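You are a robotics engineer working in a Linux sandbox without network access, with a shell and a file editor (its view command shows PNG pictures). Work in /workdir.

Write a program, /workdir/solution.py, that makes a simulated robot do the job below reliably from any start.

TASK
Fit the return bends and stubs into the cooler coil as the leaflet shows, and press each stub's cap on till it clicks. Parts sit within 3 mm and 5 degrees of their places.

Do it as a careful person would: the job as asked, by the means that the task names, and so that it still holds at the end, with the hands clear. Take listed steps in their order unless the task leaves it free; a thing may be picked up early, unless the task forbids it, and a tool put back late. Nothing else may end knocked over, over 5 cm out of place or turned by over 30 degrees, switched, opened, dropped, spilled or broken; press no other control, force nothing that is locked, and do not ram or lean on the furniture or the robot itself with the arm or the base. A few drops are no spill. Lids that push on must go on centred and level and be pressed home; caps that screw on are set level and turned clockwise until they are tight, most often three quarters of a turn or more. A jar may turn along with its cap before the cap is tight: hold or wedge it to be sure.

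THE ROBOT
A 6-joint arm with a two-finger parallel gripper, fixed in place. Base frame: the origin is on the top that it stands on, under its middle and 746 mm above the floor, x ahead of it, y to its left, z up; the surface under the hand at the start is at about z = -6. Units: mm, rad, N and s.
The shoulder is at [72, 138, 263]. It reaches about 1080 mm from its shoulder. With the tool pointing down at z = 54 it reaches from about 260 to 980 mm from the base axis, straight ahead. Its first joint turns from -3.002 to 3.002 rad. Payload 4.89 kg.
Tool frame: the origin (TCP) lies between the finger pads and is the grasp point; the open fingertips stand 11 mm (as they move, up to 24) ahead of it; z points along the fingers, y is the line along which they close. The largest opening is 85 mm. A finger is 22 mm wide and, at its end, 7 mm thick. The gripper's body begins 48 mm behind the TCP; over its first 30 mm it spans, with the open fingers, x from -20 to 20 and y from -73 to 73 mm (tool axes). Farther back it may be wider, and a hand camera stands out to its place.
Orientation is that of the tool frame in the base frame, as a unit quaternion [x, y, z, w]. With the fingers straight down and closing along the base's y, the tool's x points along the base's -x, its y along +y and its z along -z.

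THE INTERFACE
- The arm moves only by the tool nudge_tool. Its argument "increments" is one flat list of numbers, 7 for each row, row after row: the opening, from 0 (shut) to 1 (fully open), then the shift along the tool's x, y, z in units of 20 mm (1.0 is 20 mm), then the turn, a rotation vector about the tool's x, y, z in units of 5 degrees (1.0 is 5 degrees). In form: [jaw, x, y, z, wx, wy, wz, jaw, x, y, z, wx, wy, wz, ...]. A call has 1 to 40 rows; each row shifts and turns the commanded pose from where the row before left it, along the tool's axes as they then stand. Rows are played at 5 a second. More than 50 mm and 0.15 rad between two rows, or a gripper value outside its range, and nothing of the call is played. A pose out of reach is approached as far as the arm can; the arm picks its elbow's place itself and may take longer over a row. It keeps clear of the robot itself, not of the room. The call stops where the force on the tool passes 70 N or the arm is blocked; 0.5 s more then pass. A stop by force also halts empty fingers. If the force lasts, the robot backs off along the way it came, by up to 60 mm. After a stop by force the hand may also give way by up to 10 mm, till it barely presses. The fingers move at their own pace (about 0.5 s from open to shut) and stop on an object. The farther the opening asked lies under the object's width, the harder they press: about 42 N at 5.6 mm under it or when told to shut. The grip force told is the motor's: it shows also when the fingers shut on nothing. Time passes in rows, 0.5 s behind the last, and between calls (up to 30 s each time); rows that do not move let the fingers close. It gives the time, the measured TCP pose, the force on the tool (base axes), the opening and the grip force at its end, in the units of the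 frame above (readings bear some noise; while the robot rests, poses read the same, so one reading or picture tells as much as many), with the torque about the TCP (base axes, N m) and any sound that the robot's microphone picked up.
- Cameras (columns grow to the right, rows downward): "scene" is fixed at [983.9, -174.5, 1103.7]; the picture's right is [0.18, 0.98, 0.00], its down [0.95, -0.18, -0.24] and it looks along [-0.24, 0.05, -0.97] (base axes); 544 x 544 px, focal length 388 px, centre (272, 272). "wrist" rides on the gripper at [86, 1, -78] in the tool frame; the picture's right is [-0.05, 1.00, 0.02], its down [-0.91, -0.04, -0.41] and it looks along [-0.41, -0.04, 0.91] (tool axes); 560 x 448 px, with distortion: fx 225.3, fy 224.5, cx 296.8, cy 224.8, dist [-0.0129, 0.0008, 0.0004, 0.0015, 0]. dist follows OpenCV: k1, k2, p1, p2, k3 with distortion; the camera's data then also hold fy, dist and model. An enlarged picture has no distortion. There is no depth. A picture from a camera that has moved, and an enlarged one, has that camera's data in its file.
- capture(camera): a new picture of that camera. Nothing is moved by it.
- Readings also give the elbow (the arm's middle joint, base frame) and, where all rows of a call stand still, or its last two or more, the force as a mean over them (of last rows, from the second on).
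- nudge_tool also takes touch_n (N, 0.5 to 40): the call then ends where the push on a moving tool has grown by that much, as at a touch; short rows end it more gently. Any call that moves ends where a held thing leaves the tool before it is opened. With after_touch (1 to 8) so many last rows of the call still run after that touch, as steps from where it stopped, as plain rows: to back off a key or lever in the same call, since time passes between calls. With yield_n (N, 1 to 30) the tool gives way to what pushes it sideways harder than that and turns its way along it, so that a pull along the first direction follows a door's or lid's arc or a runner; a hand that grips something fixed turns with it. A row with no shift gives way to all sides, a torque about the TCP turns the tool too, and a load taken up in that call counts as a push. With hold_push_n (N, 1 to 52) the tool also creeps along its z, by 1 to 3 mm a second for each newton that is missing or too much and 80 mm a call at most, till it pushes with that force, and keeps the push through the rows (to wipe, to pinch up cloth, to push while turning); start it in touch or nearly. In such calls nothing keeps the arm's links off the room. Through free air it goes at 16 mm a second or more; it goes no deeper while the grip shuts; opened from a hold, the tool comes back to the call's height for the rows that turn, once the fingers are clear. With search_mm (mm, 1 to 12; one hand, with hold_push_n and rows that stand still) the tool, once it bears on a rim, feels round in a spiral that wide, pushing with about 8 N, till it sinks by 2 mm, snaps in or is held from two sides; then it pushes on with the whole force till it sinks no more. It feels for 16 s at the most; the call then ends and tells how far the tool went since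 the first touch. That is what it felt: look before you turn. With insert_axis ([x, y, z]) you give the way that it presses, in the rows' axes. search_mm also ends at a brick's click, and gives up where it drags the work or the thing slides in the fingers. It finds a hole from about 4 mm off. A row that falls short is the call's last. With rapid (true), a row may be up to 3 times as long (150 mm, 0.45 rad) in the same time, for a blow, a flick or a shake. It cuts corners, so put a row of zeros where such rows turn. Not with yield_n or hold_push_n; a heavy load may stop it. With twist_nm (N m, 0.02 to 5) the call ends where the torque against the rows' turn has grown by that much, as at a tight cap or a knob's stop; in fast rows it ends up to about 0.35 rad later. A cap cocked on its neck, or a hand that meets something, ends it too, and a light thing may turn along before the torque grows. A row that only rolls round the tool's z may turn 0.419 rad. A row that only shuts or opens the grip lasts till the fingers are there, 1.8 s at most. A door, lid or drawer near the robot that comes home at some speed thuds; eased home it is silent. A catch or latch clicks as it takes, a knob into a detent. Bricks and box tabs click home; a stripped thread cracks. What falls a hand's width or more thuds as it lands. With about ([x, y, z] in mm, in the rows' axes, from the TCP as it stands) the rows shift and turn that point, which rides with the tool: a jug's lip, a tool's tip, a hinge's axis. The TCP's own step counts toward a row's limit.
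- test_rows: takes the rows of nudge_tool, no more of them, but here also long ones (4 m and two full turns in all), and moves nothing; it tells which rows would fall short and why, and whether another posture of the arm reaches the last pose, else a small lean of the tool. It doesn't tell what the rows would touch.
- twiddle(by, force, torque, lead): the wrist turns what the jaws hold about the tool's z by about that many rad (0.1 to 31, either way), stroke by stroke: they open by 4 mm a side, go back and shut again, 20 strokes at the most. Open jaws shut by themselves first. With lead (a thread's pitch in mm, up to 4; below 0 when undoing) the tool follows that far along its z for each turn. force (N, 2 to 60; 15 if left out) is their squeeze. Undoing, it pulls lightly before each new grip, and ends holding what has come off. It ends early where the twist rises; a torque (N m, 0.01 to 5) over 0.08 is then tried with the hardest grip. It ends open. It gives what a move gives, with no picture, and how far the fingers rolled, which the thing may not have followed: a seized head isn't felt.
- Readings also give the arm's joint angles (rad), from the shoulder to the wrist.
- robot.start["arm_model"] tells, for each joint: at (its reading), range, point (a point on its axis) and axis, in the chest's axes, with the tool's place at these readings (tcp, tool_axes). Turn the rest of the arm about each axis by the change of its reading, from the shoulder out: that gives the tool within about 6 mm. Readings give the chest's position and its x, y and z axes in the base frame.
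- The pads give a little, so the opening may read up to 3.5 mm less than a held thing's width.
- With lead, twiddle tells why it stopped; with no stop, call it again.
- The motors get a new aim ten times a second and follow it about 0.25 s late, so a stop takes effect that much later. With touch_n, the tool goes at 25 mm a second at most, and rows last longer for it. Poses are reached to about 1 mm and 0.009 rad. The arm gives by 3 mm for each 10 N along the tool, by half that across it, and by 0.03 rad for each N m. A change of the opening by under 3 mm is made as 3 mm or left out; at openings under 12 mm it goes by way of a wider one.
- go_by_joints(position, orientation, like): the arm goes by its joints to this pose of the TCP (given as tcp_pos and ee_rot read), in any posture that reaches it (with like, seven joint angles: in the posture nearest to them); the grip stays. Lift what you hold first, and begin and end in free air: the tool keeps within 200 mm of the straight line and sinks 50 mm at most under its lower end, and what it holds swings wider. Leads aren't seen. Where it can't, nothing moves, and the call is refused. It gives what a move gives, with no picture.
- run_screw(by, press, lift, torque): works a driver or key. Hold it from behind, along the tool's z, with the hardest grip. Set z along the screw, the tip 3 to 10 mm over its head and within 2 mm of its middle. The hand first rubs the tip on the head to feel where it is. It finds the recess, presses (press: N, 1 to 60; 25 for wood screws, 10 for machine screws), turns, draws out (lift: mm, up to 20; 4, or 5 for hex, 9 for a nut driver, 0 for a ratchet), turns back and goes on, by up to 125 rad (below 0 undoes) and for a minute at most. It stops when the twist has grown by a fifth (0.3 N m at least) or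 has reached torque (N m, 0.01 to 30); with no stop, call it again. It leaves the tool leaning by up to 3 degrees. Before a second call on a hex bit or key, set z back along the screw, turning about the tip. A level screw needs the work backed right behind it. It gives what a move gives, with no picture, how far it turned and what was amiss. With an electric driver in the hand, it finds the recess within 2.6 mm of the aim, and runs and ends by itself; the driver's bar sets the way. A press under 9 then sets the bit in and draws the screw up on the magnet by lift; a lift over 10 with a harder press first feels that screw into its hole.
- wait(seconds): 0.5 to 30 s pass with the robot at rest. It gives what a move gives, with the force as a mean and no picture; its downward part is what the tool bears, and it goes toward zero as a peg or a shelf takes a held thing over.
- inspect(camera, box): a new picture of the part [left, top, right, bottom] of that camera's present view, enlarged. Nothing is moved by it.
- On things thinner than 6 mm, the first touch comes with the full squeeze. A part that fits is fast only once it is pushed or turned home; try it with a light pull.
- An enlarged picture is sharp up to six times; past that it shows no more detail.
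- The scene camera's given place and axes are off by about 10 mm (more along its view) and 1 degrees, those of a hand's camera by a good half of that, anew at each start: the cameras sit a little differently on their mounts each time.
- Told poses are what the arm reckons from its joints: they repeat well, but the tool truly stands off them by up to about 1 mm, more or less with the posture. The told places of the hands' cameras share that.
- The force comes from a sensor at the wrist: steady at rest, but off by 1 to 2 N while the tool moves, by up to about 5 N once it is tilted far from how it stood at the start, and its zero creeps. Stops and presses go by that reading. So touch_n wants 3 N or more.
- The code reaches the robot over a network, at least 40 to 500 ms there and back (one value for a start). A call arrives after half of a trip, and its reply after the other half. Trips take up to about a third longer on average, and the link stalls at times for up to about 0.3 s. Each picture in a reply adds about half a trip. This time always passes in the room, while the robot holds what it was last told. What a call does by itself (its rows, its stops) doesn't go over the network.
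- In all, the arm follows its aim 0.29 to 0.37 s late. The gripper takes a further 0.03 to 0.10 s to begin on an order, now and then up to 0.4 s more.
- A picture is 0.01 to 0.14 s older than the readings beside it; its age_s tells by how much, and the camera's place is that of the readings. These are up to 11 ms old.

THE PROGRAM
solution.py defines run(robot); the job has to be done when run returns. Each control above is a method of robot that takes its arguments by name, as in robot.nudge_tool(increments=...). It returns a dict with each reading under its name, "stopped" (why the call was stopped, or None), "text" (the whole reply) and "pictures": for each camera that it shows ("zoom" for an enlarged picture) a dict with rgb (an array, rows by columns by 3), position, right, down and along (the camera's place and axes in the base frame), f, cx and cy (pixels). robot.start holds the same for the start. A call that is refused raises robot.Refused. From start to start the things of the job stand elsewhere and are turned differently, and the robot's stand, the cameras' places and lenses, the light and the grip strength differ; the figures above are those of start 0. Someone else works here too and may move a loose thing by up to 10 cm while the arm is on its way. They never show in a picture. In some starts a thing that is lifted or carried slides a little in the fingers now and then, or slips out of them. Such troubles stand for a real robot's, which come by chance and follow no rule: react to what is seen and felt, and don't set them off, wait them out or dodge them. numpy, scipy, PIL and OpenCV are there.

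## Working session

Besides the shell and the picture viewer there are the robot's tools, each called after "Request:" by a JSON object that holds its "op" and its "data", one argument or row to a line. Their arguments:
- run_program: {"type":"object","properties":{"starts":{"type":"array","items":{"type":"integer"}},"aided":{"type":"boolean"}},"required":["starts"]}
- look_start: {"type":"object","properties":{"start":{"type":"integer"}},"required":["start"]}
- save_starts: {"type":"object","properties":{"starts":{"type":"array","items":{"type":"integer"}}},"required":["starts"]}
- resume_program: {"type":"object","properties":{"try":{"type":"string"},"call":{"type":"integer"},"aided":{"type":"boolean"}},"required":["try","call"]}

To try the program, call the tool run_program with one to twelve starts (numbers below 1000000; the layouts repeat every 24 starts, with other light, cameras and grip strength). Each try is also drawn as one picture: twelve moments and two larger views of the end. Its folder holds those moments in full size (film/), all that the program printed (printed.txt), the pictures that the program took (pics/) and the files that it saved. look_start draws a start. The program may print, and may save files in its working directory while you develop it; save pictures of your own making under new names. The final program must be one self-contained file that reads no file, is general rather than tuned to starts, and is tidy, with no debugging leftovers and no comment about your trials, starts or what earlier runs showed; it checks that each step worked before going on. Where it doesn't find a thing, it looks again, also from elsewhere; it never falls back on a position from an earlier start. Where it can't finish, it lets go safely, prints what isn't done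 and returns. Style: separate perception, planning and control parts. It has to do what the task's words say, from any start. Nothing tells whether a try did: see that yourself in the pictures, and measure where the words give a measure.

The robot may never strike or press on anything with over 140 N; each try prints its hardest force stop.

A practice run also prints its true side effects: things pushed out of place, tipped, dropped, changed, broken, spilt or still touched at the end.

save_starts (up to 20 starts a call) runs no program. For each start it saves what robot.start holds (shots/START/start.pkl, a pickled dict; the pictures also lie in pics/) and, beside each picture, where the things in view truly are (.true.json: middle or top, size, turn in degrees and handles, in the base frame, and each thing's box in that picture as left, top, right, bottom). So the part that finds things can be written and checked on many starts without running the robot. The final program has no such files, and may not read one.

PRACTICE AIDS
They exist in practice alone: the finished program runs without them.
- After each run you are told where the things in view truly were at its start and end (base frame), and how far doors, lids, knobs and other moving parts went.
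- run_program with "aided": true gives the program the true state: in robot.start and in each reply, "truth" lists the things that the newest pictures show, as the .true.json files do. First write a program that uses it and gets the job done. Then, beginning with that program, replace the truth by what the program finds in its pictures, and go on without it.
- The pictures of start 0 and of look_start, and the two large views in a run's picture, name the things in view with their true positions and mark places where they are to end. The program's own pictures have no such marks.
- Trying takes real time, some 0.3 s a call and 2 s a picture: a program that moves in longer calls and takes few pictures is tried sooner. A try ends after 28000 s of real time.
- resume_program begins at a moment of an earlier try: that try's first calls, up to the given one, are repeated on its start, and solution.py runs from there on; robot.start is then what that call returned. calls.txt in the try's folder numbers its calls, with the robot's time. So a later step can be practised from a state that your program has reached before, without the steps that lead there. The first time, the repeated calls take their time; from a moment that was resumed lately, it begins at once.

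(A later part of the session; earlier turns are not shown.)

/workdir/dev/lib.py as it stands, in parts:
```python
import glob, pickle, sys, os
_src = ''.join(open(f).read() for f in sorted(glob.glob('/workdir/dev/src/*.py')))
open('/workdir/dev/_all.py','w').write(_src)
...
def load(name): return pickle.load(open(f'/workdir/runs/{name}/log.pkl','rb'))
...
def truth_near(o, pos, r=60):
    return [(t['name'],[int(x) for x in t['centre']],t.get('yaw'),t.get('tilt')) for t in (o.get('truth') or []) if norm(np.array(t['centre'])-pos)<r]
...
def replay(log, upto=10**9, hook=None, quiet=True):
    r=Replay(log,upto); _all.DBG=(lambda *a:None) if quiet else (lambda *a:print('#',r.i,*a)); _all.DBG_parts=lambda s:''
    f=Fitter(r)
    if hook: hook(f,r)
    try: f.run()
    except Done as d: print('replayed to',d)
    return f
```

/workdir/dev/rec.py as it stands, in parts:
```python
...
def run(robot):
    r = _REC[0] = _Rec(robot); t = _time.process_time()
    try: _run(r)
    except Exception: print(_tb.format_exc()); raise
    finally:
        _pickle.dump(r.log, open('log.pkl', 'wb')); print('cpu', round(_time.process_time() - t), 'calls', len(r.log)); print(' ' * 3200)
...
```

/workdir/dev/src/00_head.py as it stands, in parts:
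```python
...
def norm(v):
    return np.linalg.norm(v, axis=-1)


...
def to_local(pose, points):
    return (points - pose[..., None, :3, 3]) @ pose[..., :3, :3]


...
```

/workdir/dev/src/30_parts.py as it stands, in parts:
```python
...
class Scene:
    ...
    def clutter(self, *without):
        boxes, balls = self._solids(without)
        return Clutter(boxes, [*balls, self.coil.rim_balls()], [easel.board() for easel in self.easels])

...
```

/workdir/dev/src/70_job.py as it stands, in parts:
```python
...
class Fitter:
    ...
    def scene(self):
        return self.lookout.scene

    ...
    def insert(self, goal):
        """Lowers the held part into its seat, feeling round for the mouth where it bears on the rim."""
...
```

Request:
{"op": "run_program", "data": {
  "starts": [1,2,3,7],
  "aided": true
}}

```text
start 1: the program ran to its end; ended at 2381 s after 1545 calls; force stops 0; side effects: coil bend1 on the floor; coil stub0 on the floor; picture: runs/011_start1/film.png
truly, at the start (base frame, mm): long return bend middle [914.0, -132.0, 33.0], turned -3.0 degrees; short return bend middle [602.0, -537.0, 28.0], turned 55.0 degrees; short return bend middle [459.0, -209.0, 28.0], turned -159.0 degrees; short return bend middle [350.0, -197.0, 28.0], turned 166.0 degrees; long return bend middle [918.0, 103.0, 28.0], turned -89.0 degrees; short return bend middle [511.0, -582.0, 33.0], turned -138.0 degrees; short return bend middle [325.0, -535.0, 28.0], turned 100.0 degrees; short return bend middle [263.0, -349.0, 28.0], turned -16.0 degrees; long return bend middle [865.0, -274.0, 28.0], turned 27.0 degrees; short copper stub middle [1070.0, -39.0, 31.0], turned 103.0 degrees; long copper stub middle [983.0, -3.0, 51.0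], turned -155.0 degrees; red stub cap middle [777.0, -103.0, 8.0], turned 88.0 degrees; blue stub cap middle [644.0, -119.0, 8.0], turned -50.0 degrees; bend rack middle [501.0, -458.0, 9.0], turned 42.0 degrees
truly, at the end (base frame, mm): long return bend middle [608.0, -265.0, 112.0], turned -3.0 degrees; short return bend middle [1351.0, -521.0, -732.0], turned -81.0 degrees; short return bend middle [774.0, -183.0, 112.0], turned 132.0 degrees; short return bend middle [704.0, -144.0, 112.0], turned -138.0 degrees; long return bend middle [751.0, -272.0, 112.0], turned -3.0 degrees; short return bend middle [623.0, -320.0, 112.0], turned -48.0 degrees; short return bend middle [736.0, -218.0, 112.0], turned 132.0 degrees; short return bend middle [628.0, -212.0, 112.0], turned 42.0 degrees; long return bend middle [680.0, -269.0, 112.0], turned 87.0 degrees; short copper stub middle [1070.0, -437.0, -732.0], turned 35.0 degrees; long copper stub middle [825.0, -240.0, 130.0], turned -169.0 degrees; red stub cap middle [777.0, -103.0, 8.0], turned 88.0 degrees; blue stub cap middle [825.0, -240.0, 172.0], turned -35.0 degrees; coil leaflet middle [523.0, 88.0, 125.0], turned 55.0 degrees

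start 2: the program crashed; ended at 183 s after 110 calls; force stops 0; side effects: none; picture: runs/011_start2/film.png
truly, at the start (base frame, mm): long return bend middle [888.0, -59.0, 22.0], turned 127.0 degrees; short return bend middle [356.0, -285.0, 19.0], turned -162.0 degrees; short return bend middle [546.0, -455.0, 24.0], turned -124.0 degrees; short return bend middle [326.0, -583.0, 19.0], turned -130.0 degrees; long return bend middle [564.0, -91.0, 19.0], turned 86.0 degrees; short return bend middle [460.0, -448.0, 24.0], turned -142.0 degrees; short return bend middle [583.0, -176.0, 19.0], turned -150.0 degrees; short return bend middle [245.0, -411.0, 19.0], turned -11.0 degrees; long return bend middle [1086.0, -52.0, 19.0], turned 36.0 degrees; short copper stub middle [747.0, -65.0, 22.0], turned 137.0 degrees; long copper stub middle [969.0, -108.0, 42.0], turned 119.0 degrees; red stub cap middle [1009.0, -20.0, 0.0], turned -154.0 degrees; blue stub cap middle [696.0, -87.0, 0.0], turned 11.0 degrees; coil leaflet middle [403.0, -1.0, 116.0], turned 42.0 degrees; die set leaflet middle [216.0, 359.0, 116.0], turned -160.0 degrees
truly, at the end (base frame, mm): long return bend middle [888.0, -59.0, 22.0], turned 127.0 degrees; short return bend middle [356.0, -285.0, 19.0], turned -162.0 degrees; short return bend middle [546.0, -455.0, 24.0], turned -124.0 degrees; short return bend middle [326.0, -583.0, 19.0], turned -130.0 degrees; long return bend middle [564.0, -91.0, 19.0], turned 86.0 degrees; short return bend middle [460.0, -448.0, 24.0], turned -142.0 degrees; short return bend middle [583.0, -176.0, 19.0], turned -150.0 degrees; long return bend middle [1086.0, -52.0, 19.0], turned 36.0 degrees; short copper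 stub middle [747.0, -65.0, 22.0], turned 137.0 degrees; long copper stub middle [969.0, -108.0, 42.0], turned 119.0 degrees; red stub cap middle [1009.0, -20.0, 0.0], turned -154.0 degrees; blue stub cap middle [696.0, -87.0, 0.0], turned 11.0 degrees; bend rack middle [922.0, -127.0, 0.0], turned 22.0 degrees; bend rack middle [489.0, -469.0, 0.0], turned 55.0 degrees
                                                                                                                                                                                                                                                                                                                                                                                                                                                                                                                                                                                                                                                                                                                                                                                                                                                                                                                                                                                                                                                                                                                                                                                                                                                                                                                                                                                                                                                                                                                                                                                                                                                                                                                                                                                                                                                                                                                                   
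Traceback (most recent call last):
  File "solution.py", line 2177, in run
    try: _run(r)
         ~~~~^^^
  File "solution.py", line 2156, in run
    Fitter(robot).run()
    ~~~~~~~~~~~~~~~~~^^
  File "solution.py", line 2145, in run
    stage()
    ~~~~~^^
  File "solution.py", line 2132, in fit_parts
    *tubes, caps = self.steps
    ^^^^^^^^^^^^
ValueError: not enough values to unpack (expected at least 1, got 0)

start 3: the program ran to its end; ended at 1706 s after 1157 calls; force stops 0; side effects: none; picture: runs/011_start3/film.png
truly, at the start (base frame, mm): long return bend middle [491.0, -100.0, 20.0], turned -67.0 degrees; short return bend middle [722.0, -674.0, 25.0], turned -155.0 degrees; short return bend middle [742.0, -793.0, 20.0], turned 176.0 degrees; short return bend middle [498.0, -791.0, 20.0], turned 4.0 degrees; long return bend middle [816.0, -67.0, 20.0], turned -113.0 degrees; short return bend middle [503.0, -728.0, 20.0], turned -132.0 degrees; short return bend middle [515.0, -397.0, 20.0], turned 107.0 degrees; short return bend middle [516.0, -583.0, 20.0], turned 86.0 degrees; long return bend middle [799.0, -400.0, 20.0], turned -104.0 degrees; short copper stub middle [805.0, 57.0, 22.0], turned -140.0 degrees; long copper stub middle [687.0, -30.0, 42.0], turned -137.0 degrees; red stub cap middle [527.0, -311.0, 1.0], turned -7.0 degrees; blue stub cap middle [458.0, -248.0, 1.0], turned 54.0 degrees; bend rack middle [670.0, -96.0, 2.0], turned 75.0 degrees
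truly, at the end (base frame, mm): long return bend middle [620.0, -463.0, 99.0], turned -138.0 degrees; short return bend middle [667.0, -489.0, 99.0], turned -3.0 degrees; short return bend middle [742.0, -420.0, 99.0], turned 88.0 degrees; short return bend middle [676.0, -297.0, 99.0], turned -2.0 degrees; long return bend middle [670.0, -418.0, 99.0], turned 132.0 degrees; short return bend middle [673.0, -345.0, 99.0], turned -2.0 degrees; short return bend middle [603.0, -319.0, 99.0], turned 88.0 degrees; short return bend middle [598.0, -414.0, 99.0], turned 88.0 degrees; long return bend middle [720.0, -372.0, 99.0], turned 43.0 degrees; short copper stub middle [739.0, -493.0, 102.0], turned 176.0 degrees; long copper stub middle [747.0, -301.0, 116.0], turned -152.0 degrees; red stub cap middle [739.0, -493.0, 127.0], turned -66.0 degrees; blue stub cap middle [747.0, -301.0, 155.0], turned 78.0 degrees

start 7: the program crashed; ended at 105 s after 68 calls; force stops 0; side effects: none; picture: runs/011_start7/film.png
truly, at the start (base frame, mm): long return bend middle [484.0, 39.0, 17.0], turned 43.0 degrees; short return bend middle [222.0, -322.0, 17.0], turned -63.0 degrees; short return bend middle [198.0, -177.0, 17.0], turned 147.0 degrees; short return bend middle [668.0, -179.0, 17.0], turned 17.0 degrees; long return bend middle [988.0, 194.0, 17.0], turned -76.0 degrees; short return bend middle [344.0, -75.0, 17.0], turned 60.0 degrees; short return bend middle [401.0, 22.0, 17.0], turned 124.0 degrees; short return bend middle [320.0, -35.0, 17.0], turned 50.0 degrees; long return bend middle [571.0, 141.0, 17.0], turned 166.0 degrees; short copper stub middle [870.0, 326.0, 20.0], turned -44.0 degrees; long copper stub middle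 [864.0, 113.0, 39.0], turned -161.0 degrees; red stub cap middle [636.0, 182.0, -1.0], turned 132.0 degrees; blue stub cap middle [502.0, 101.0, -1.0], turned -64.0 degrees; coil leaflet middle [343.0, 213.0, 129.0], turned 49.0 degrees; bend rack middle [789.0, 127.0, 0.0], turned 6.0 degrees
truly, at the end (base frame, mm): long return bend middle [484.0, 39.0, 17.0], turned 43.0 degrees; short return bend middle [222.0, -322.0, 17.0], turned -63.0 degrees; short return bend middle [198.0, -177.0, 17.0], turned 147.0 degrees; short return bend middle [668.0, -179.0, 17.0], turned 17.0 degrees; long return bend middle [988.0, 194.0, 17.0], turned -76.0 degrees; short return bend middle [344.0, -75.0, 17.0], turned 60.0 degrees; short return bend middle [401.0, 22.0, 17.0], turned 124.0 degrees; short return bend middle [320.0, -35.0, 17.0], turned 50.0 degrees; long return bend middle [571.0, 141.0, 17.0], turned 166.0 degrees; short copper stub middle [870.0, 326.0, 20.0], turned -44.0 degrees; long copper stub middle [864.0, 113.0, 39.0], turned -161.0 degrees; red stub cap middle [636.0, 182.0, -1.0], turned 132.0 degrees; blue stub cap middle [502.0, 101.0, -1.0], turned -64.0 degrees
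                                                                                                                                                                                                                                                                                                                                                                                                                                                                                                                                                                                                                                                                                                                                                                                                                                                                                                                                                                                                                                                                                                                                                                                                                                                                                                                                                                                                                                                                                                                                                                                                                                                                                                                                                                                                                                                                                                                                   
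Traceback (most recent call last):
  File "solution.py", line 2177, in run
    try: _run(r)
         ~~~~^^^
  File "solution.py", line 2156, in run
    Fitter(robot).run()
    ~~~~~~~~~~~~~~~~~^^
  File "solution.py", line 2145, in run
    stage()
    ~~~~~^^
  File "solution.py", line 2132, in fit_parts
    *tubes, caps = self.steps
    ^^^^^^^^^^^^
ValueError: not enough values to unpack (expected at least 1, got 0)
```

```bash
cd /workdir && sed -i 's/except Exception: print(_tb.format_exc()); raise/except Exception: print(_tb.format_exc())/; s/; print(. . \* 3200)//' dev/rec.py && cat > pr.sh <<'E'
#!/bin/sh
# pr.sh run [pattern-to-drop]
grep -v '^ *$' /workdir/runs/$1/printed.txt | grep -Ev "${2:-^xx}" | cut -c1-170
E
chmod +x pr.sh; for s in 2 7; do ./pr.sh 011_start$s | grep -E '^#|Giv'; done; ./pr.sh 011_start1 ' 0\.[0-3]/[0-9]+ None'
```

```text
#23 calibrated [689.25, -331.03, 55.82, 0.73, 50.45] [-24.27, -41.32, 15.75, -5.1, 3.84, -0.12] 1.06
#32 easel 0.44 [480.66, -86.03, 0.74]
#41 easel 0.36 [208.39, 426.95, 3.49]
#44 easel 0.4 [202.3, 446.14, 3.49]
#47 easel 0.37 [202.45, 446.0, 3.49]
#68 calibrated [684.79, -315.92, 73.42, 0.95, 52.61] [-14.99, -28.72, -21.02, -1.75, 11.63, -44.14] inf
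#89 calibrated [719.94, -293.46, 69.37, 0.43, 42.66] [-19.25, -32.35, 32.5, -0.39, -9.58, 57.23] inf
#110 calibrated [713.43, -317.92, 40.65, 0.73, 47.05] [-27.44, -46.1, 41.52, -0.82, 1.62, -1.39] inf
Given up: the coil's sockets can't be measured.
#32 easel 0.74 [419.29, 143.14, 0.85]
#41 easel 0.62 [-21.49, 643.11, 3.71]
#59 shift easel 0 [419.29, 143.14, -11.91, 0.85, 439.64] None
Given up: the coil's sockets can't be measured.
#32 easel 0.73 [599.07, 37.23, 0.96]
#41 easel 0.25 [156.51, 514.58, 3.85]
#44 easel 0.28 [130.76, 234.11, 4.56]
#47 easel 0.29 [130.76, 234.11, 4.56]
#68 calibrated [698.4, -251.52, 96.98, 0.74, 50.74] [-6.11, -5.59, -10.26, -1.4, 0.8, -3.19] 0.3
#122 survey [3, 6, 1, 1, 1, 1]long stub[982  -1  50] m0.73 t0
#205 plan long bend [864, -273, 28] 1.1/7 None
#218 confirm 0.75 23 [-0.19, -2.17, 0.38]
#225 insert 0 0 short 14.04
#233 insert 2.2 0 short 13.94
#236 insert -2.2 0 short 13.14
#244 insert 0 2 short 10.44
#252 insert 0 -2 short 13.14
#260 insert 4.4 0 short 12.34
#268 insert -4.4 0 short 12.14
#272 insert 2.2 2 short 12.64
#280 insert -2.2 -2 short 12.34
#288 insert 2.2 -2 short 12.24
#296 insert -2.2 2 short 12.24
Looking again: the long bend does not go in.
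#301 confirm 0.86 36 [-0.45, -2.86, 0.27]
#304 set down True [794.12, 115.95, 28.74]
#315 rescan [673, -303, 168] [3, 6, 1, 1, 1, 1]short stub[1070  -38   29] m0.73 t0 long stub[982  -1  50] m0.59 t0
#346 insert 0 0 short 10.74
#354 insert 2.2 0 short 15.64
#362 insert -2.2 0 short 13.74
#370 insert 0 2 short 15.64
#378 insert 0 -2 short 12.54
#386 insert 4.4 0 short 15.64
#394 insert -4.4 0 short 16.04
#402 insert 2.2 2 short 15.34
#410 insert -2.2 -2 short 15.34
#415 insert 2.2 -2 short 15.24
#423 insert -2.2 2 short 15.44
Looking again: the long bend does not go in.
#431 set down True [207.79, -458.47, 31.54]
#442 rescan [682, -266, 191] [3, 6, 1, 1, 1, 1]short stub[1070  -38   29] m0.73 t0 long stub[982  -1  50] m0.59 t0
#450 examined long bend [208.84, -457.95, 27.61] 0.97 tilt 0.2 moved 4.49
   #498 t 771.1 ['heard: thud'] stopped in row 14: the held thing left the tool; the commanded pose is now the measured one [619.3, -358.9, 176.1]
Looking again: the arm stopped on its way (stopped in row 14: the held thing left the tool; the commanded pose is now the measured one).
   #499 t 772.7 ['heard: thud, thud'] None [619.5, -358.8, 176.3]
#509 rescan [619, -358, 176] [3, 5, 1, 1, 1, 1]short stub[1070  -38   29] m0.73 t0 long stub[982  -1  50] m0.59 t0
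#532 confirm 0.85 44 [1.3, 0.04, 3.38]
#539 insert 0 0 short 9.15
#547 insert 2.2 0 short 13.15
#555 insert -2.2 0 short 9.85
#563 insert 0 2 short 10.55
#571 insert 0 -2 short 12.25
#579 insert 4.4 0 short 13.25
#587 insert -4.4 0 short 13.05
#595 insert 2.2 2 short 13.35
#603 insert -2.2 -2 short 12.35
#611 insert 2.2 -2 short 13.15
#619 insert -2.2 2 short 11.05
Looking again: the short bend does not go in.
#628 set down True [327.82, -676.38, 30.96]
#639 rescan [624, -317, 184] [3, 5, 1, 1, 1, 1]short stub[1070  -38   29] m0.73 t0 long stub[982  -1  50] m0.59 t0
#647 examined short bend [328.43, -677.41, 27.57] 0.97 tilt 0.14 moved 3.95
#772 confirm 0.81 44 [-0.01, -1.76, 0.0]
#779 insert 0 0 short 14.08
#787 insert 2.2 0 short 14.18
#795 insert -2.2 0 short 14.18
#803 insert 0 2 short 14.28
#811 insert 0 -2 short 12.38
#819 insert 4.4 0 short 14.38
#827 insert -4.4 0 short 14.28
#835 insert 2.2 2 short 14.28
#841 insert -2.2 -2 short 14.28
#849 insert 2.2 -2 short 14.18
#857 insert -2.2 2 short 14.28
Looking again: the short bend does not go in.
#862 confirm 0.91 63 [1.08, -0.06, 5.48]
#866 set down True [240.05, -453.33, 29.13]
#877 rescan [699, -143, 183] [3, 5, 1, 1, 1, 1]short stub[1070  -38   29] m0.73 t0 long stub[982  -1  50] m0.59 t0
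#885 examined short bend [241.01, -454.01, 27.67] 0.97 tilt 0.34 moved 2.12
#905 confirm 0.88 45 [-0.06, -0.34, 1.73]
#912 insert 0 0 short 9.52
#920 insert 2.2 0 short 12.22
#928 insert -2.2 0 short 12.32
#936 insert 0 2 short 12.22
#944 insert 0 -2 short 9.92
#952 insert 4.4 0 short 12.32
#960 insert -4.4 0 short 12.22
#968 insert 2.2 2 short 12.22
#976 insert -2.2 -2 short 12.22
#984 insert 2.2 -2 short 12.12
#992 insert -2.2 2 short 12.12
Looking again: the short bend does not go in.
#1002 set down True [310.56, -343.79, 28.32]
#1013 rescan [699, -144, 184] [3, 5, 1, 1, 1, 1]short stub[1070  -38   29] m0.73 t0 long stub[982  -1  50] m0.59 t0
#1043 insert 0 0 short 11.06
#1051 insert 2.2 0 short 13.86
#1059 insert -2.2 0 short 13.66
#1067 insert 0 2 short 13.76
#1075 insert 0 -2 short 10.96
#1083 insert 4.4 0 short 14.06
#1091 insert -4.4 0 short 13.96
#1099 insert 2.2 2 short 13.86
#1107 insert -2.2 -2 short 14.26
#1115 insert 2.2 -2 short 13.86
#1123 insert -2.2 2 short 14.26
Looking again: the short bend does not go in.
#1132 set down True [780.1, 104.71, 30.06]
#1143 rescan [700, -143, 183] [3, 5, 1, 1, 1, 1]short stub[1070  -38   29] m0.73 t0 long stub[982  -1  50] m0.59 t0
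#1194 examined short bend [780.1, 106.11, 27.95] 0.96 tilt 0.06 moved 3.39
#1274 survey [3, 5, 1, 1, 1, 1]
#1322 survey [3, 5, 1, 1, 1, 1]
#1330 plan short stub [1070, -39, 29] 0.7/30 None
   #1345 t 2031.9 ['heard: thud, thud'] stopped in row 14: the held thing left the tool; the commanded pose is now the measured one [830.0, -238.6, 258.3]
Looking again: the arm stopped on its way (stopped in row 14: the held thing left the tool; the commanded pose is now the measured one).
#1355 rescan [830, -238, 258] [3, 5, 1, 0, 1, 1]
#1444 survey [3, 5, 1, 0, 1, 1]
#1492 survey [3, 5, 1, 0, 1, 1]
#1519 insert 0 0 short 1.96
   #1534 t 2362.0 ['heard: snap'] None [825.5, -239.4, 203.7]
#1534 pressed 1.46 [0.56, 0.51, -0.14] [-2.2, 0.1, 20.3] ['heard: snap']
Not fitted: short bend, short stub, red cap
cpu 117 calls 1546
```

```bash
cd /workdir && cat > dev/t1.py <<'E'
import sys; sys.path.insert(0,'/workdir/dev')
from lib import *
name=sys.argv[1]
log=load(name)
K=[]
def hook(f,r):
    c=f.confirm
    def confirm(part,fit):
        held=f.held; se=f.sight_error
        s=c(part,fit); K.append((r.i,part,held,se,s,f.scene.clutter(part),f.arm.pose)); return s
    f.confirm=confirm
f=replay(log,hook=hook)
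pickle.dump((K,f.arm.mounts,f.scene),open(f'/tmp/k_{name}.pkl','wb'))
E
python3 dev/t1.py 011_start1 >/dev/null
cat > dev/t2.py <<'E'
import sys; sys.path.insert(0,'/workdir/dev')
from lib import *
name='011_start1'
log=load(name); K,m,sc=pickle.load(open(f'/tmp/k_{name}.pkl','rb'))
prev=None
for i,part,held,se,s,cl,tool in K:
    T=truth_near(log[i][2],part.middle,30)
    T=[t for t in T if part.shape.name.split()[0] in t[0]]
    if not T: continue
    p=to_local(tool,np.array([T[0][1]],float))[0]
    if held is None: p0=p; new=True; continue
    if new: print('\n'+part.shape.name,end=': '); new=False
    print('#%d t%.0f'%(i,log[i-1][2]['time']),(p-p0).round(1),'tilt',T[0][3],'(%.0f)'%np.degrees(part.tilt),'op',log[i-1][2]['opening'],end=' | ')
print()
for i in (498,1345): print(log[i-2][2]['time'],log[i-2][2]['tcp_pos'],log[i][2]['text'][:420].replace('\n',' ; '))
E
python3 dev/t2.py; ./pr.sh 011_start3 ' 0\.[0-3]/[0-9]+ None|insert (.*[24].* .*|.* -?2) short'
```

```text
long bend: #140 t240 [0.  0.5 0. ] tilt 0 (0) op 15.1 | #143 t246 [0.7 0.2 0. ] tilt 0 (0) op 15.1 | 
long bend: #176 t294 [-0.2  0.6 -0.2] tilt 0 (0) op 15.1 | #179 t300 [-0.8  0.6 -0.6] tilt 0 (0) op 15.1 | 
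long bend: #214 t356 [-0.1 -0.8  0.9] tilt 1 (0) op 16.8 | #218 t368 [-0.5 -2.   2.1] tilt 3 (0) op 16.3 | #301 t478 [-0.3 -4.   1.3] tilt 1 (0) op 16.3 | 
long bend: #336 t538 [ 0.5  0.1 -0.2] tilt 1 (0) op 15.1 | #339 t544 [-0.3  0.4  3.1] tilt 2 (0) op 15.1 | #428 t658 [ 0.1 -0.1  2.4] tilt 1 (0) op 15.1 | 
long bend: #460 t712 [-0.2 -0.2  0.2] tilt 0 (0) op 15.1 | #463 t719 [ 0.1 -0.9  0.1] tilt 0 (0) op 15.1 | 
short bend: #497 t767 [0.3 0.8 0.8] tilt 1 (0) op 15.1 | 
short bend: #529 t817 [-0.3 -0.1 -0.3] tilt 0 (0) op 15.1 | #532 t823 [0.4 0.5 4.5] tilt 1 (0) op 15.1 | #624 t944 [0.5 0.4 6.1] tilt 1 (0) op 15.1 | 
short bend: #656 t996 [-0.8  0.8  0.2] tilt 0 (0) op 15.1 | #659 t1002 [-0.4  0.5 -0.7] tilt 0 (0) op 15.1 | 
short bend: #692 t1047 [ 0.7  0.  -0.4] tilt 0 (0) op 15.1 | #695 t1054 [ 0.8  0.4 -0.3] tilt 1 (0) op 15.1 | 
short bend: #733 t1107 [ 0.1 -0.1  0.6] tilt 0 (0) op 15.1 | #736 t1114 [ 0.2 -0.7  0.7] tilt 0 (0) op 15.1 | 
short bend: #769 t1161 [-0.1  0.  -0.1] tilt 0 (1) op 15.1 | #772 t1167 [ 0.4 -0.1  2.9] tilt 1 (1) op 15.1 | #862 t1285 [ 0.5 -0.5  7.5] tilt 1 (1) op 15.1 | 
short bend: #902 t1350 [0.4 0.3 0.5] tilt 1 (0) op 15.1 | #905 t1359 [0.5 0.5 3.4] tilt 1 (0) op 15.1 | #997 t1482 [0.2 0.9 2.9] tilt 1 (0) op 15.1 | 
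short bend: #1033 t1537 [-1.2 -0.3 -0.4] tilt 1 (1) op 15.1 | #1036 t1544 [-0.2 -0.3  2.7] tilt 1 (0) op 15.1 | #1128 t1661 [-1.2 -0.5  2.4] tilt 0 (0) op 15.1 | 
short bend: #1166 t1724 [-0.4  0.2  0. ] tilt 1 (0) op 15.1 | #1169 t1730 [-0.1  0.4 -0. ] tilt 0 (0) op 15.1 | 
short bend: #1206 t1784 [-0.5 -0.2 -0.4] tilt 1 (1) op 15.1 | #1209 t1789 [-0.  -0.   0.5] tilt 1 (1) op 15.1 | 
short stub: #1344 t2028 [0.2 0.7 0.7] tilt 0 (1) op 16.0 | 
long stub: #1375 t2081 [ 0.8  0.5 -0.1] tilt 0 (0) op 16.0 | #1378 t2086 [0.8 0.7 0.1] tilt 1 (0) op 16.0 | 
blue cap: #1508 t2319 [ 0.   0.1 -0.2] tilt 0 (0) op 21.6 | #1511 t2324 [-0.3  0.1  0.1] tilt 0 (0) op 21.6 | 
767.1 [602.5, -537.7, 81.1] time: 771.1 ; tcp_pos: [619.3, -358.9, 176.1] ; ee_rot: [0.51, 0.86, -0.001, 0.002] ; contact_force: [0.5, -0.5, 0.3] ; wrist_torque: [0.08, 0.05, 0.01] ; opening: 0.0 ; gripper_force: 33.2 ; joint angles: [-0.773, 0.541, 0.0, 1.595, 2.14, 1.573, 0.298] ; elbow: [220.9, -148.0, 627.7] ; joints allow a turn about the tool's z of: [2.618, -3.316] ; chest position: [0.0, -0.0, 263.2] ; chest axes: [[1.0, -0.0001, 0.0], [0.0001, 1.0, 0.0], [0
2027.5 [1065.1, -40.2, 83.4] time: 2031.9 ; tcp_pos: [830.0, -238.6, 258.3] ; ee_rot: [0.086, 0.964, -0.028, 0.25] ; contact_force: [-0.6, -0.7, -0.2] ; wrist_torque: [0.1, -0.06, 0.06] ; opening: 0.0 ; gripper_force: 30.1 ; joint angles: [-0.513, 0.611, 0.0, 1.461, 2.559, 1.421, -0.298] ; elbow: [276.0, -114.0, 611.0] ; joints allow a turn about the tool's z of: [3.316, -2.618] ; chest position: [0.0, -0.0, 263.2] ; chest axes: [[1.0, -0.0001, 0.0], [0.0001, 1.0, 0.
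#32 easel 0.75 [415.44, -298.07, 1.52]
#41 easel 0.55 [-241.14, -451.1, 4.64]
#62 calibrated [671.13, -393.47, 85.0, 1.53, 47.96] [-0.55, 5.3, -1.79, -0.22, 0.63, 0.16] 0.29
#116 survey [3, 6, 1, 1, 1, 1]short bend[ 721 -673   25] m0.78 t1 long stub[688 -29  40] m0.75 t2
#124 plan long bend [799, -400, 19] 1.4/7 1.6/7
#140 set down True [401.3, -638.9, 19.87]
#202 confirm 0.88 56 [4.17, -0.82, 4.5]
#205 insert 0 0 short 15.62
#307 plan short bend [741, -792, 19] None None
#307 plan short bend [741, -792, 19] None None
#325 shift easel 0 [416.0, -297.6, -6.42, 1.52, 435.17] None
Looking again: the short bend is out of reach.
#335 rescan [741, -792, 20] [3, 6, 1, 1, 1, 1]long stub[688 -29  40] m0.75 t2
#343 plan short bend [721, -674, 24] 0.8/23 None
#364 insert 0 0 short 8.3
Looking again: the short bend does not go in.
#450 set down True [477.03, 51.35, 20.29]
#461 rescan [672, -291, 164] [3, 6, 1, 1, 1, 1]long stub[688 -29  40] m0.67 t2 short stub[804  56  20] m0.65 t0
#469 plan short bend [497, -790, 19] 0.7/15 None
#583 plan short bend [515, -396, 19] 0.4/7 None
   #629 t 907.8 ['heard: thud, thud'] stopped in row 16: the held thing left the tool; the commanded pose is now the measured one [615.3, -342.3, 209.6]
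Looking again: the arm stopped on its way (stopped in row 16: the held thing left the tool; the commanded pose is now the measured one).
#639 rescan [615, -342, 209] [3, 6, 1, 1, 1, 1]short bend[ 493 -224    0] m0.87 t90 long stub[688 -29  40] m0.67 t2 short stub[804  56  20] m0.62 t0
#647 plan short bend [493, -225, 0] None None
#647 plan short bend [493, -225, 0] None None
#665 shift easel 0 [416.0, -297.6, -6.42, 1.52, 435.17] [439.24, -568.98, -6.42, 1.8, 435.17]
#670 easel gripped 3.3 [-1.89, -1.25, 1.0]
#671 easel lifted 3.3 [-1.5, -0.2, -2.7]
#673 easel set 3.3 [-1.7, -0.7, -0.5] 0.98
#684 easel 0.71 [436.92, -569.88, 1.81]
#692 plan short bend [493, -225, 0] None None
#692 plan short bend [493, -225, 0] None None
#692 plan red cap [526, -311, 2] None 0.2/0
#700 plan red cap [527, -310, 1] None 0.2/0
#714 set down True [477.26, 51.42, 2.36]
#724 plan short bend [493, -224, 0] None 3.7/38
#732 confirm 0.86 85 [0.98, 1.59, -0.66]
#737 set down True [463.37, -246.48, 19.29]
#761 confirm 0.87 47 [-0.01, -1.38, 2.17]
#768 insert 0 0 short 8.59
Looking again: the short bend does not go in.
#855 set down True [468.24, -344.59, 21.45]
#866 rescan [665, -485, 170] [3, 6, 1, 1, 1, 2]long stub[688 -29  40] m0.67 t2 short stub[804  56  20] m0.62 t0 blue cap[ 619 -543    0] m0.61 t90
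#913 plan short bend [741, -793, 19] 1.2/37 None
#959 examined long stub [688.05, -29.64, 40.57] 0.72 tilt 2.42 moved 1.39
#975 insert 0 0 short 9.18
#1040 plan blue cap [664, -238, 1] 0.4/7 None
   #1075 t 1576.7 ['heard: snap'] None [748.8, -301.8, 186.5]
#1075 pressed 0.89 [1.28, -0.94, -0.81] [-3.6, 0.4, 30.6] ['heard: snap']
#1116 insert 0 0 short 1.44
   #1127 t 1648.3 ['heard: snap'] None [738.2, -492.8, 157.8]
#1127 pressed 0.67 [-0.21, -0.48, -0.73] [-1.1, 0.5, 18.1] ['heard: snap']
#1142 easel gripped 3.3 [-0.64, -0.72, 3.74]
#1143 easel lifted 3.3 [-0.3, -0.8, -0.4]
#1145 easel set 3.3 [-1.6, -1.0, 1.5] 0.48
#1156 easel 0.7 [413.16, -304.29, 1.53]
All parts are fitted.
cpu 108 calls 1158
```

```bash
cd /workdir && cat > dev/t2.py <<'E'
import sys; sys.path.insert(0,'/workdir/dev')
from lib import *
log=load('011_start3'); last=None
for i,(n,kw,o) in enumerate(log):
    T=[t for t in truth_near(o,np.zeros(3),1e4) if 'blue' in t[0]]
    if T and T[0][1]!=last and i<1045: last=T[0][1]; print(i,T)
log=load('011_start1')
for i in (344,345,346): print(i,log[i][0],{k:v for k,v in log[i][1].items() if k!='increments'},log[i][2].get('tcp_pos'),log[i][2].get('ee_rot'))
print(list(log[346][2].keys()))
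E
python3 dev/t2.py
cat > solution.py <<'E'
import numpy as np
def show(tag,o): print(tag,o['time'],o['tcp_pos'],o['contact_force'],o['wrist_torque'],o['opening'],'|',o['stopped'],[l for l in o['text'].splitlines() if l.startswith(('heard','search','felt','note'))])
def run(robot):
    o=robot.start; p0=np.array(o['tcp_pos'])
    from scipy.spatial.transform import Rotation as R
    def goto(p):
        nonlocal o
        for _ in range(2):
            d=R.from_quat(o['ee_rot']).inv().apply(p-np.array(o['tcp_pos']))
            o=robot.nudge_tool(increments=[0,*(d/40),0,0,0]*2)
    for off in ((0,0),(2.5,0),(0,-3),(-4,1)):
        goto(np.array([*o['tcp_pos'][:2],p0[2]+4])); goto(p0+[*off,4]); show('above',o)
        o=robot.nudge_tool(increments=[0,0,0,0.06,0,0,0]*20,touch_n=4); show('touch',o)
        o=robot.nudge_tool(increments=[0]*7*5,hold_push_n=12,search_mm=5,insert_axis=[0,0,1]); show('search',o)
        if off==(0,0): print(o['text'][-700:])
        t=robot.capture(camera='wrist')['truth']
        print([(x['centre'],x['tilt'],x['yaw']) for x in t if np.linalg.norm(np.array(x['centre'])-o['tcp_pos'])<50])
E
```

```text
0 [('blue stub cap', [458, -248, 1], 54.0, 0)]
629 [('blue stub cap', [645, -211, 1], -37.0, 0)]
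630 [('blue stub cap', [665, -238, 1], 0.0, 0)]
344 nudge_tool {} [679.2, -269.5, 164.1] [0.719, 0.695, 0.001, 0.004]
345 nudge_tool {} [680.0, -269.1, 163.6] [0.723, 0.691, 0.0, 0.009]
346 nudge_tool {'touch_n': 4} [679.5, -268.4, 158.4] [0.722, 0.691, 0.0, 0.007]
['stopped', 'text', 'time', 'tcp_pos', 'ee_rot', 'contact_force', 'wrist_torque', 'opening', 'gripper_force', 'joint angles', 'elbow', "joints allow a turn about the tool's z of", 'chest position', 'chest axes', 'stopped in row 6', 'truth', 'pictures']
```

Request:
{"op": "resume_program", "data": {
  "try": "011_start1",
  "call": 345,
  "aided": true
}}

```text
start 1: the program ran to its end; ended at 609 s after 28 calls; force stops 0; side effects: coil bend8 is still touched; picture: runs/012_start1/film.png
truly, at the start (base frame, mm): long return bend middle [914.0, -132.0, 33.0], turned -3.0 degrees; short return bend middle [602.0, -537.0, 28.0], turned 55.0 degrees; short return bend middle [459.0, -209.0, 28.0], turned -159.0 degrees; short return bend middle [350.0, -197.0, 28.0], turned 166.0 degrees; long return bend middle [918.0, 103.0, 28.0], turned -89.0 degrees; short return bend middle [511.0, -582.0, 33.0], turned -138.0 degrees; short return bend middle [325.0, -535.0, 28.0], turned 100.0 degrees; short return bend middle [263.0, -349.0, 28.0], turned -16.0 degrees; long return bend middle [865.0, -274.0, 28.0], turned 27.0 degrees; short copper stub middle [1070.0, -39.0, 31.0], turned 103.0 degrees; long copper stub middle [983.0, -3.0, 51.0], turned -155.0 degrees; red stub cap middle [777.0, -103.0, 8.0], turned 88.0 degrees; blue stub cap middle [644.0, -119.0, 8.0], turned -50.0 degrees; bend rack middle [501.0, -458.0, 9.0], turned 42.0 degrees
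truly, at the end (base frame, mm): long return bend middle [608.0, -265.0, 112.0], turned -3.0 degrees; short return bend middle [602.0, -537.0, 28.0], turned 55.0 degrees; short return bend middle [459.0, -209.0, 28.0], turned -159.0 degrees; short return bend middle [350.0, -197.0, 28.0], turned 166.0 degrees; long return bend middle [751.0, -272.0, 112.0], turned -3.0 degrees; short return bend middle [511.0, -582.0, 33.0], turned -138.0 degrees; short return bend middle [325.0, -535.0, 28.0], turned 100.0 degrees; short return bend middle [263.0, -349.0, 28.0], turned -16.0 degrees; long return bend middle [680.0, -269.0, 112.0], turned 87.0 degrees; short copper stub middle [1070.0, -39.0, 31.0], turned 103.0 degrees; long copper stub middle [983.0, -3.0, 51.0], turned -155.0 degrees; red stub cap middle [777.0, -103.0, 8.0], turned 88.0 degrees; blue stub cap middle [644.0, -119.0, 8.0], turned -50.0 degrees; bend rack middle [501.0, -458.0, 9.0], turned 42.0 degrees; bend rack middle [923.0, -64.0, 9.0], turned 30.0 degrees; coil leaflet middle [523.0, 88.0, 125.0], turned 55.0 degrees
, 150.1] [-0.5, -0.6, 0.1] [0.06, -0.03, 0.03] 15.6 | stopped in row 5: it sank and bears again, or is held from two sides; the commanded pose is now the measured one []
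time: 566.6
tcp_pos: [679.0, -269.0, 150.1]
ee_rot: [0.727, 0.686, 0.0, 0.016]
contact_force: [-0.5, -0.6, 0.1]
mean force: [-1.71, 0.32, 5.58]
wrist_torque: [0.06, -0.03, 0.03]
opening: 15.6
gripper_force: 42.2
joint angles: [-0.607, 0.588, 0.0, 1.602, 2.22, 1.576, 1.019]
elbow: [257.0, -129.0, 617.1]
joints allow a turn about the tool's z of: [1.92, -4.014]
the tool went since the first touch: [-0.8, 1.0, 0.0]
chest position: [0.0, -0.0, 263.2]
chest axes: [[1.0, 0.0001, 0.0], [-0.0001, 1.0, 0.0], [0.0, 0.0, 1.0]]
stopped in row 5: it sank and bears again, or is held from two sides; the commanded pose is now the measured one
[([679.0, -268.0, 113.0], 1, 87.0)]
above 572.4 [682.3, -268.2, 167.7] [-0.4, -0.4, -1.2] [0.06, -0.05, 0.0] 15.1 | None []
touch 574.8 [682.2, -268.4, 162.3] [-0.6, -1.4, 0.8] [0.23, -0.13, 0.0] 15.1 | stopped in row 8: the force on the tool changed by as much as was asked; the commanded pose now lies on the row's line, as far along as the tool got []
search 582.4 [679.5, -269.0, 149.3] [0.5, -0.3, 0.7] [-0.01, 0.07, 0.0] 15.1 | stopped in row 5: it sank and bears again, or is held from two sides; the commanded pose is now the measured one []
[([679.0, -269.0, 112.0], 0, 87.0)]
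above 588.2 [679.7, -271.8, 167.5] [-0.7, -0.1, -1.1] [-0.01, -0.09, -0.01] 15.1 | None []
touch 590.7 [680.0, -272.1, 161.7] [-0.7, 0.6, 0.8] [-0.09, -0.11, 0.02] 15.1 | stopped in row 8: the force on the tool changed by as much as was asked; the commanded pose now lies on the row's line, as far along as the tool got []
search 594.9 [680.6, -269.7, 149.2] [-0.1, 0.3, 0.9] [-0.05, 0.02, -0.01] 15.1 | stopped in row 5: it sank and bears again, or is held from two sides; the commanded pose is now the measured one []
[([680.0, -269.0, 112.0], 1, 87.0)]
above 600.6 [675.6, -267.1, 167.6] [0.3, 0.8, -0.7] [-0.11, 0.05, 0.01] 15.1 | None []
touch 603.1 [676.1, -267.9, 161.6] [-0.6, -0.1, 0.6] [-0.01, -0.07, 0.02] 15.1 | stopped in row 8: the force on the tool changed by as much as was asked; the commanded pose now lies on the row's line, as far along as the tool got []
search 608.7 [680.0, -269.0, 149.1] [-0.5, 0.1, 1.5] [-0.03, 0.02, -0.01] 15.1 | stopped in row 5: it sank and bears again, or is held from two sides; the commanded pose is now the measured one []
[([680.0, -269.0, 112.0], 0, 87.0)]
```

```bash
cd /workdir && python3 - <<'E'
import pickle
log=pickle.load(open('runs/011_start1/log.pkl','rb'))
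rows=log[498][1]['increments']
open('solution.py','w').write('''
import numpy as np
def show(tag,o): print(tag,o['time'],o['tcp_pos'],o['opening'],o['gripper_force'],'|',o['stopped'],[l for l in o['text'].splitlines() if l.startswith('heard')])
def run(robot):
    r=np.array(%r).reshape(-1,7); r[:,0]=14.5/85
    print((r[:,1:4]*20).round().tolist())
    show('carry',robot.nudge_tool(increments=r.ravel().tolist()))
    for _ in range(3):
        o=robot.capture(camera='scene'); print(o.get('time'),[(x['centre'],x['tilt']) for x in o['truth'] if 'short return' in x['name']][0])
    show('wait',robot.wait(seconds=2))
'''%rows)
E
```

```text
(no output)
```

Request:
{"op": "resume_program", "data": {
  "try": "011_start1",
  "call": 497,
  "aided": true
}}

```text
start 1: the program ran to its end; ended at 776 s after 5 calls; force stops 0; side effects: none; picture: runs/013_start1/film.png
truly, at the start (base frame, mm): long return bend middle [914.0, -132.0, 33.0], turned -3.0 degrees; short return bend middle [602.0, -537.0, 28.0], turned 55.0 degrees; short return bend middle [459.0, -209.0, 28.0], turned -159.0 degrees; short return bend middle [350.0, -197.0, 28.0], turned 166.0 degrees; long return bend middle [918.0, 103.0, 28.0], turned -89.0 degrees; short return bend middle [511.0, -582.0, 33.0], turned -138.0 degrees; short return bend middle [325.0, -535.0, 28.0], turned 100.0 degrees; short return bend middle [263.0, -349.0, 28.0], turned -16.0 degrees; long return bend middle [865.0, -274.0, 28.0], turned 27.0 degrees; short copper stub middle [1070.0, -39.0, 31.0], turned 103.0 degrees; long copper stub middle [983.0, -3.0, 51.0], turned -155.0 degrees; red stub cap middle [777.0, -103.0, 8.0], turned 88.0 degrees; blue stub cap middle [644.0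, -119.0, 8.0], turned -50.0 degrees; bend rack middle [501.0, -458.0, 9.0], turned 42.0 degrees
truly, at the end (base frame, mm): long return bend middle [608.0, -265.0, 112.0], turned -3.0 degrees; short return bend middle [603.0, -541.0, 28.0], turned 55.0 degrees; short return bend middle [459.0, -209.0, 28.0], turned -159.0 degrees; short return bend middle [350.0, -197.0, 28.0], turned 166.0 degrees; long return bend middle [751.0, -272.0, 112.0], turned -3.0 degrees; short return bend middle [511.0, -582.0, 33.0], turned -138.0 degrees; short return bend middle [325.0, -535.0, 28.0], turned 100.0 degrees; short return bend middle [263.0, -349.0, 28.0], turned -16.0 degrees; long return bend middle [680.0, -269.0, 112.0], turned 87.0 degrees; short copper stub middle [1070.0, -39.0, 31.0], turned 103.0 degrees; long copper stub middle [983.0, -3.0, 51.0], turned -155.0 degrees; red stub cap middle [777.0, -103.0, 8.0], turned 88.0 degrees; blue stub cap middle [644.0, -119.0, 8.0], turned -50.0 degrees; bend rack middle [501.0, -458.0, 9.0], turned 42.0 degrees; coil leaflet middle [523.0, 88.0, 125.0], turned 55.0 degrees; bend rack middle [923.0, -64.0, 9.0], turned 30.0 degrees
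[[-2.0, -2.0, -35.0], [-0.0, 0.0, -36.0], [-0.0, 0.0, -24.0], [20.0, -11.0, -0.0], [21.0, -8.0, -0.0], [22.0, -5.0, -0.0], [23.0, -2.0, -0.0], [15.0, 1.0, -0.0], [15.0, 2.0, -0.0], [15.0, 3.0, -0.0], [14.0, 5.0, -0.0], [14.0, 6.0, -0.0], [13.0, 7.0, -0.0], [12.0, 9.0, -0.0], [12.0, 10.0, -0.0], [5.0, 5.0, -0.0]]
carry 771.8 [623.4, -319.4, 176.4] 14.5 0.0 | None []
None ([603.0, -541.0, 28.0], 0)
None ([603.0, -541.0, 28.0], 0)
None ([603.0, -541.0, 28.0], 0)
wait 776.2 [623.3, -319.5, 176.2] 14.5 0.0 | None []
```

```bash
cd /workdir && python3 - <<'E'
import pickle
log=pickle.load(open('runs/011_start1/log.pkl','rb'))
for i in range(493,499): print(i,log[i][0],log[i][2].get('opening'),log[i][2].get('time'))
open('solution.py','w').write('''
import numpy as np
def show(tag,o): print(tag,o['time'],o['tcp_pos'],o['opening'],o['gripper_force'],'|',o['stopped'],[l for l in o['text'].splitlines() if l.startswith('heard')])
def run(robot):
    for rows in %r:
        r=np.array(rows).reshape(-1,7); r[:,0]=13.5/85
        show('move',robot.nudge_tool(increments=r.ravel().tolist()))
    for _ in range(3):
        o=robot.capture(camera='scene'); print([(x['centre'],x['tilt']) for x in o['truth'] if 'short return' in x['name']][0])
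    show('wait',robot.wait(seconds=2))
'''%[log[i][1]['increments'] for i in (495,496,498)])
E
```

```text
493 nudge_tool 28.4 762.7
494 inspect None None
495 nudge_tool 15.1 764.9
496 nudge_tool 15.1 767.1
497 inspect None None
498 nudge_tool 0.0 771.1
```

Request:
{"op": "resume_program", "data": {
  "try": "011_start1",
  "call": 494,
  "aided": true
}}

```text
start 1: the program ran to its end; ended at 776 s after 7 calls; force stops 0; side effects: coil bend1 is still touched; picture: runs/014_start1/film.png
truly, at the start (base frame, mm): long return bend middle [914.0, -132.0, 33.0], turned -3.0 degrees; short return bend middle [602.0, -537.0, 28.0], turned 55.0 degrees; short return bend middle [459.0, -209.0, 28.0], turned -159.0 degrees; short return bend middle [350.0, -197.0, 28.0], turned 166.0 degrees; long return bend middle [918.0, 103.0, 28.0], turned -89.0 degrees; short return bend middle [511.0, -582.0, 33.0], turned -138.0 degrees; short return bend middle [325.0, -535.0, 28.0], turned 100.0 degrees; short return bend middle [263.0, -349.0, 28.0], turned -16.0 degrees; long return bend middle [865.0, -274.0, 28.0], turned 27.0 degrees; short copper stub middle [1070.0, -39.0, 31.0], turned 103.0 degrees; long copper stub middle [983.0, -3.0, 51.0], turned -155.0 degrees; red stub cap middle [777.0, -103.0, 8.0], turned 88.0 degrees; blue stub cap middle [644.0, -119.0, 8.0], turned -50.0 degrees; bend rack middle [501.0, -458.0, 9.0], turned 42.0 degrees
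truly, at the end (base frame, mm): long return bend middle [608.0, -265.0, 112.0], turned -3.0 degrees; short return bend middle [624.0, -320.0, 147.0], turned 133.0 degrees; short return bend middle [459.0, -209.0, 28.0], turned -159.0 degrees; short return bend middle [350.0, -197.0, 28.0], turned 166.0 degrees; long return bend middle [751.0, -272.0, 112.0], turned -3.0 degrees; short return bend middle [511.0, -582.0, 33.0], turned -138.0 degrees; short return bend middle [325.0, -535.0, 28.0], turned 100.0 degrees; short return bend middle [263.0, -349.0, 28.0], turned -16.0 degrees; long return bend middle [680.0, -269.0, 112.0], turned 87.0 degrees; short copper stub middle [1070.0, -39.0, 31.0], turned 103.0 degrees; long copper stub middle [983.0, -3.0, 51.0], turned -155.0 degrees; red stub cap middle [777.0, -103.0, 8.0], turned 88.0 degrees; blue stub cap middle [644.0, -119.0, 8.0], turned -50.0 degrees; bend rack middle [501.0, -458.0, 9.0], turned 42.0 degrees; coil leaflet middle [523.0, 88.0, 125.0], turned 55.0 degrees; bend rack middle [923.0, -64.0, 9.0], turned 30.0 degrees
move 765.1 [602.7, -537.9, 57.4] 15.1 20.1 | None []
move 767.3 [602.7, -537.4, 81.4] 15.1 20.1 | None []
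move 771.5 [623.7, -319.2, 176.2] 15.1 20.0 | None []
([624.0, -320.0, 147.0], 0)
([624.0, -320.0, 147.0], 0)
([624.0, -320.0, 147.0], 0)
wait 775.9 [623.7, -319.6, 176.3] 15.1 19.9 | None []
```

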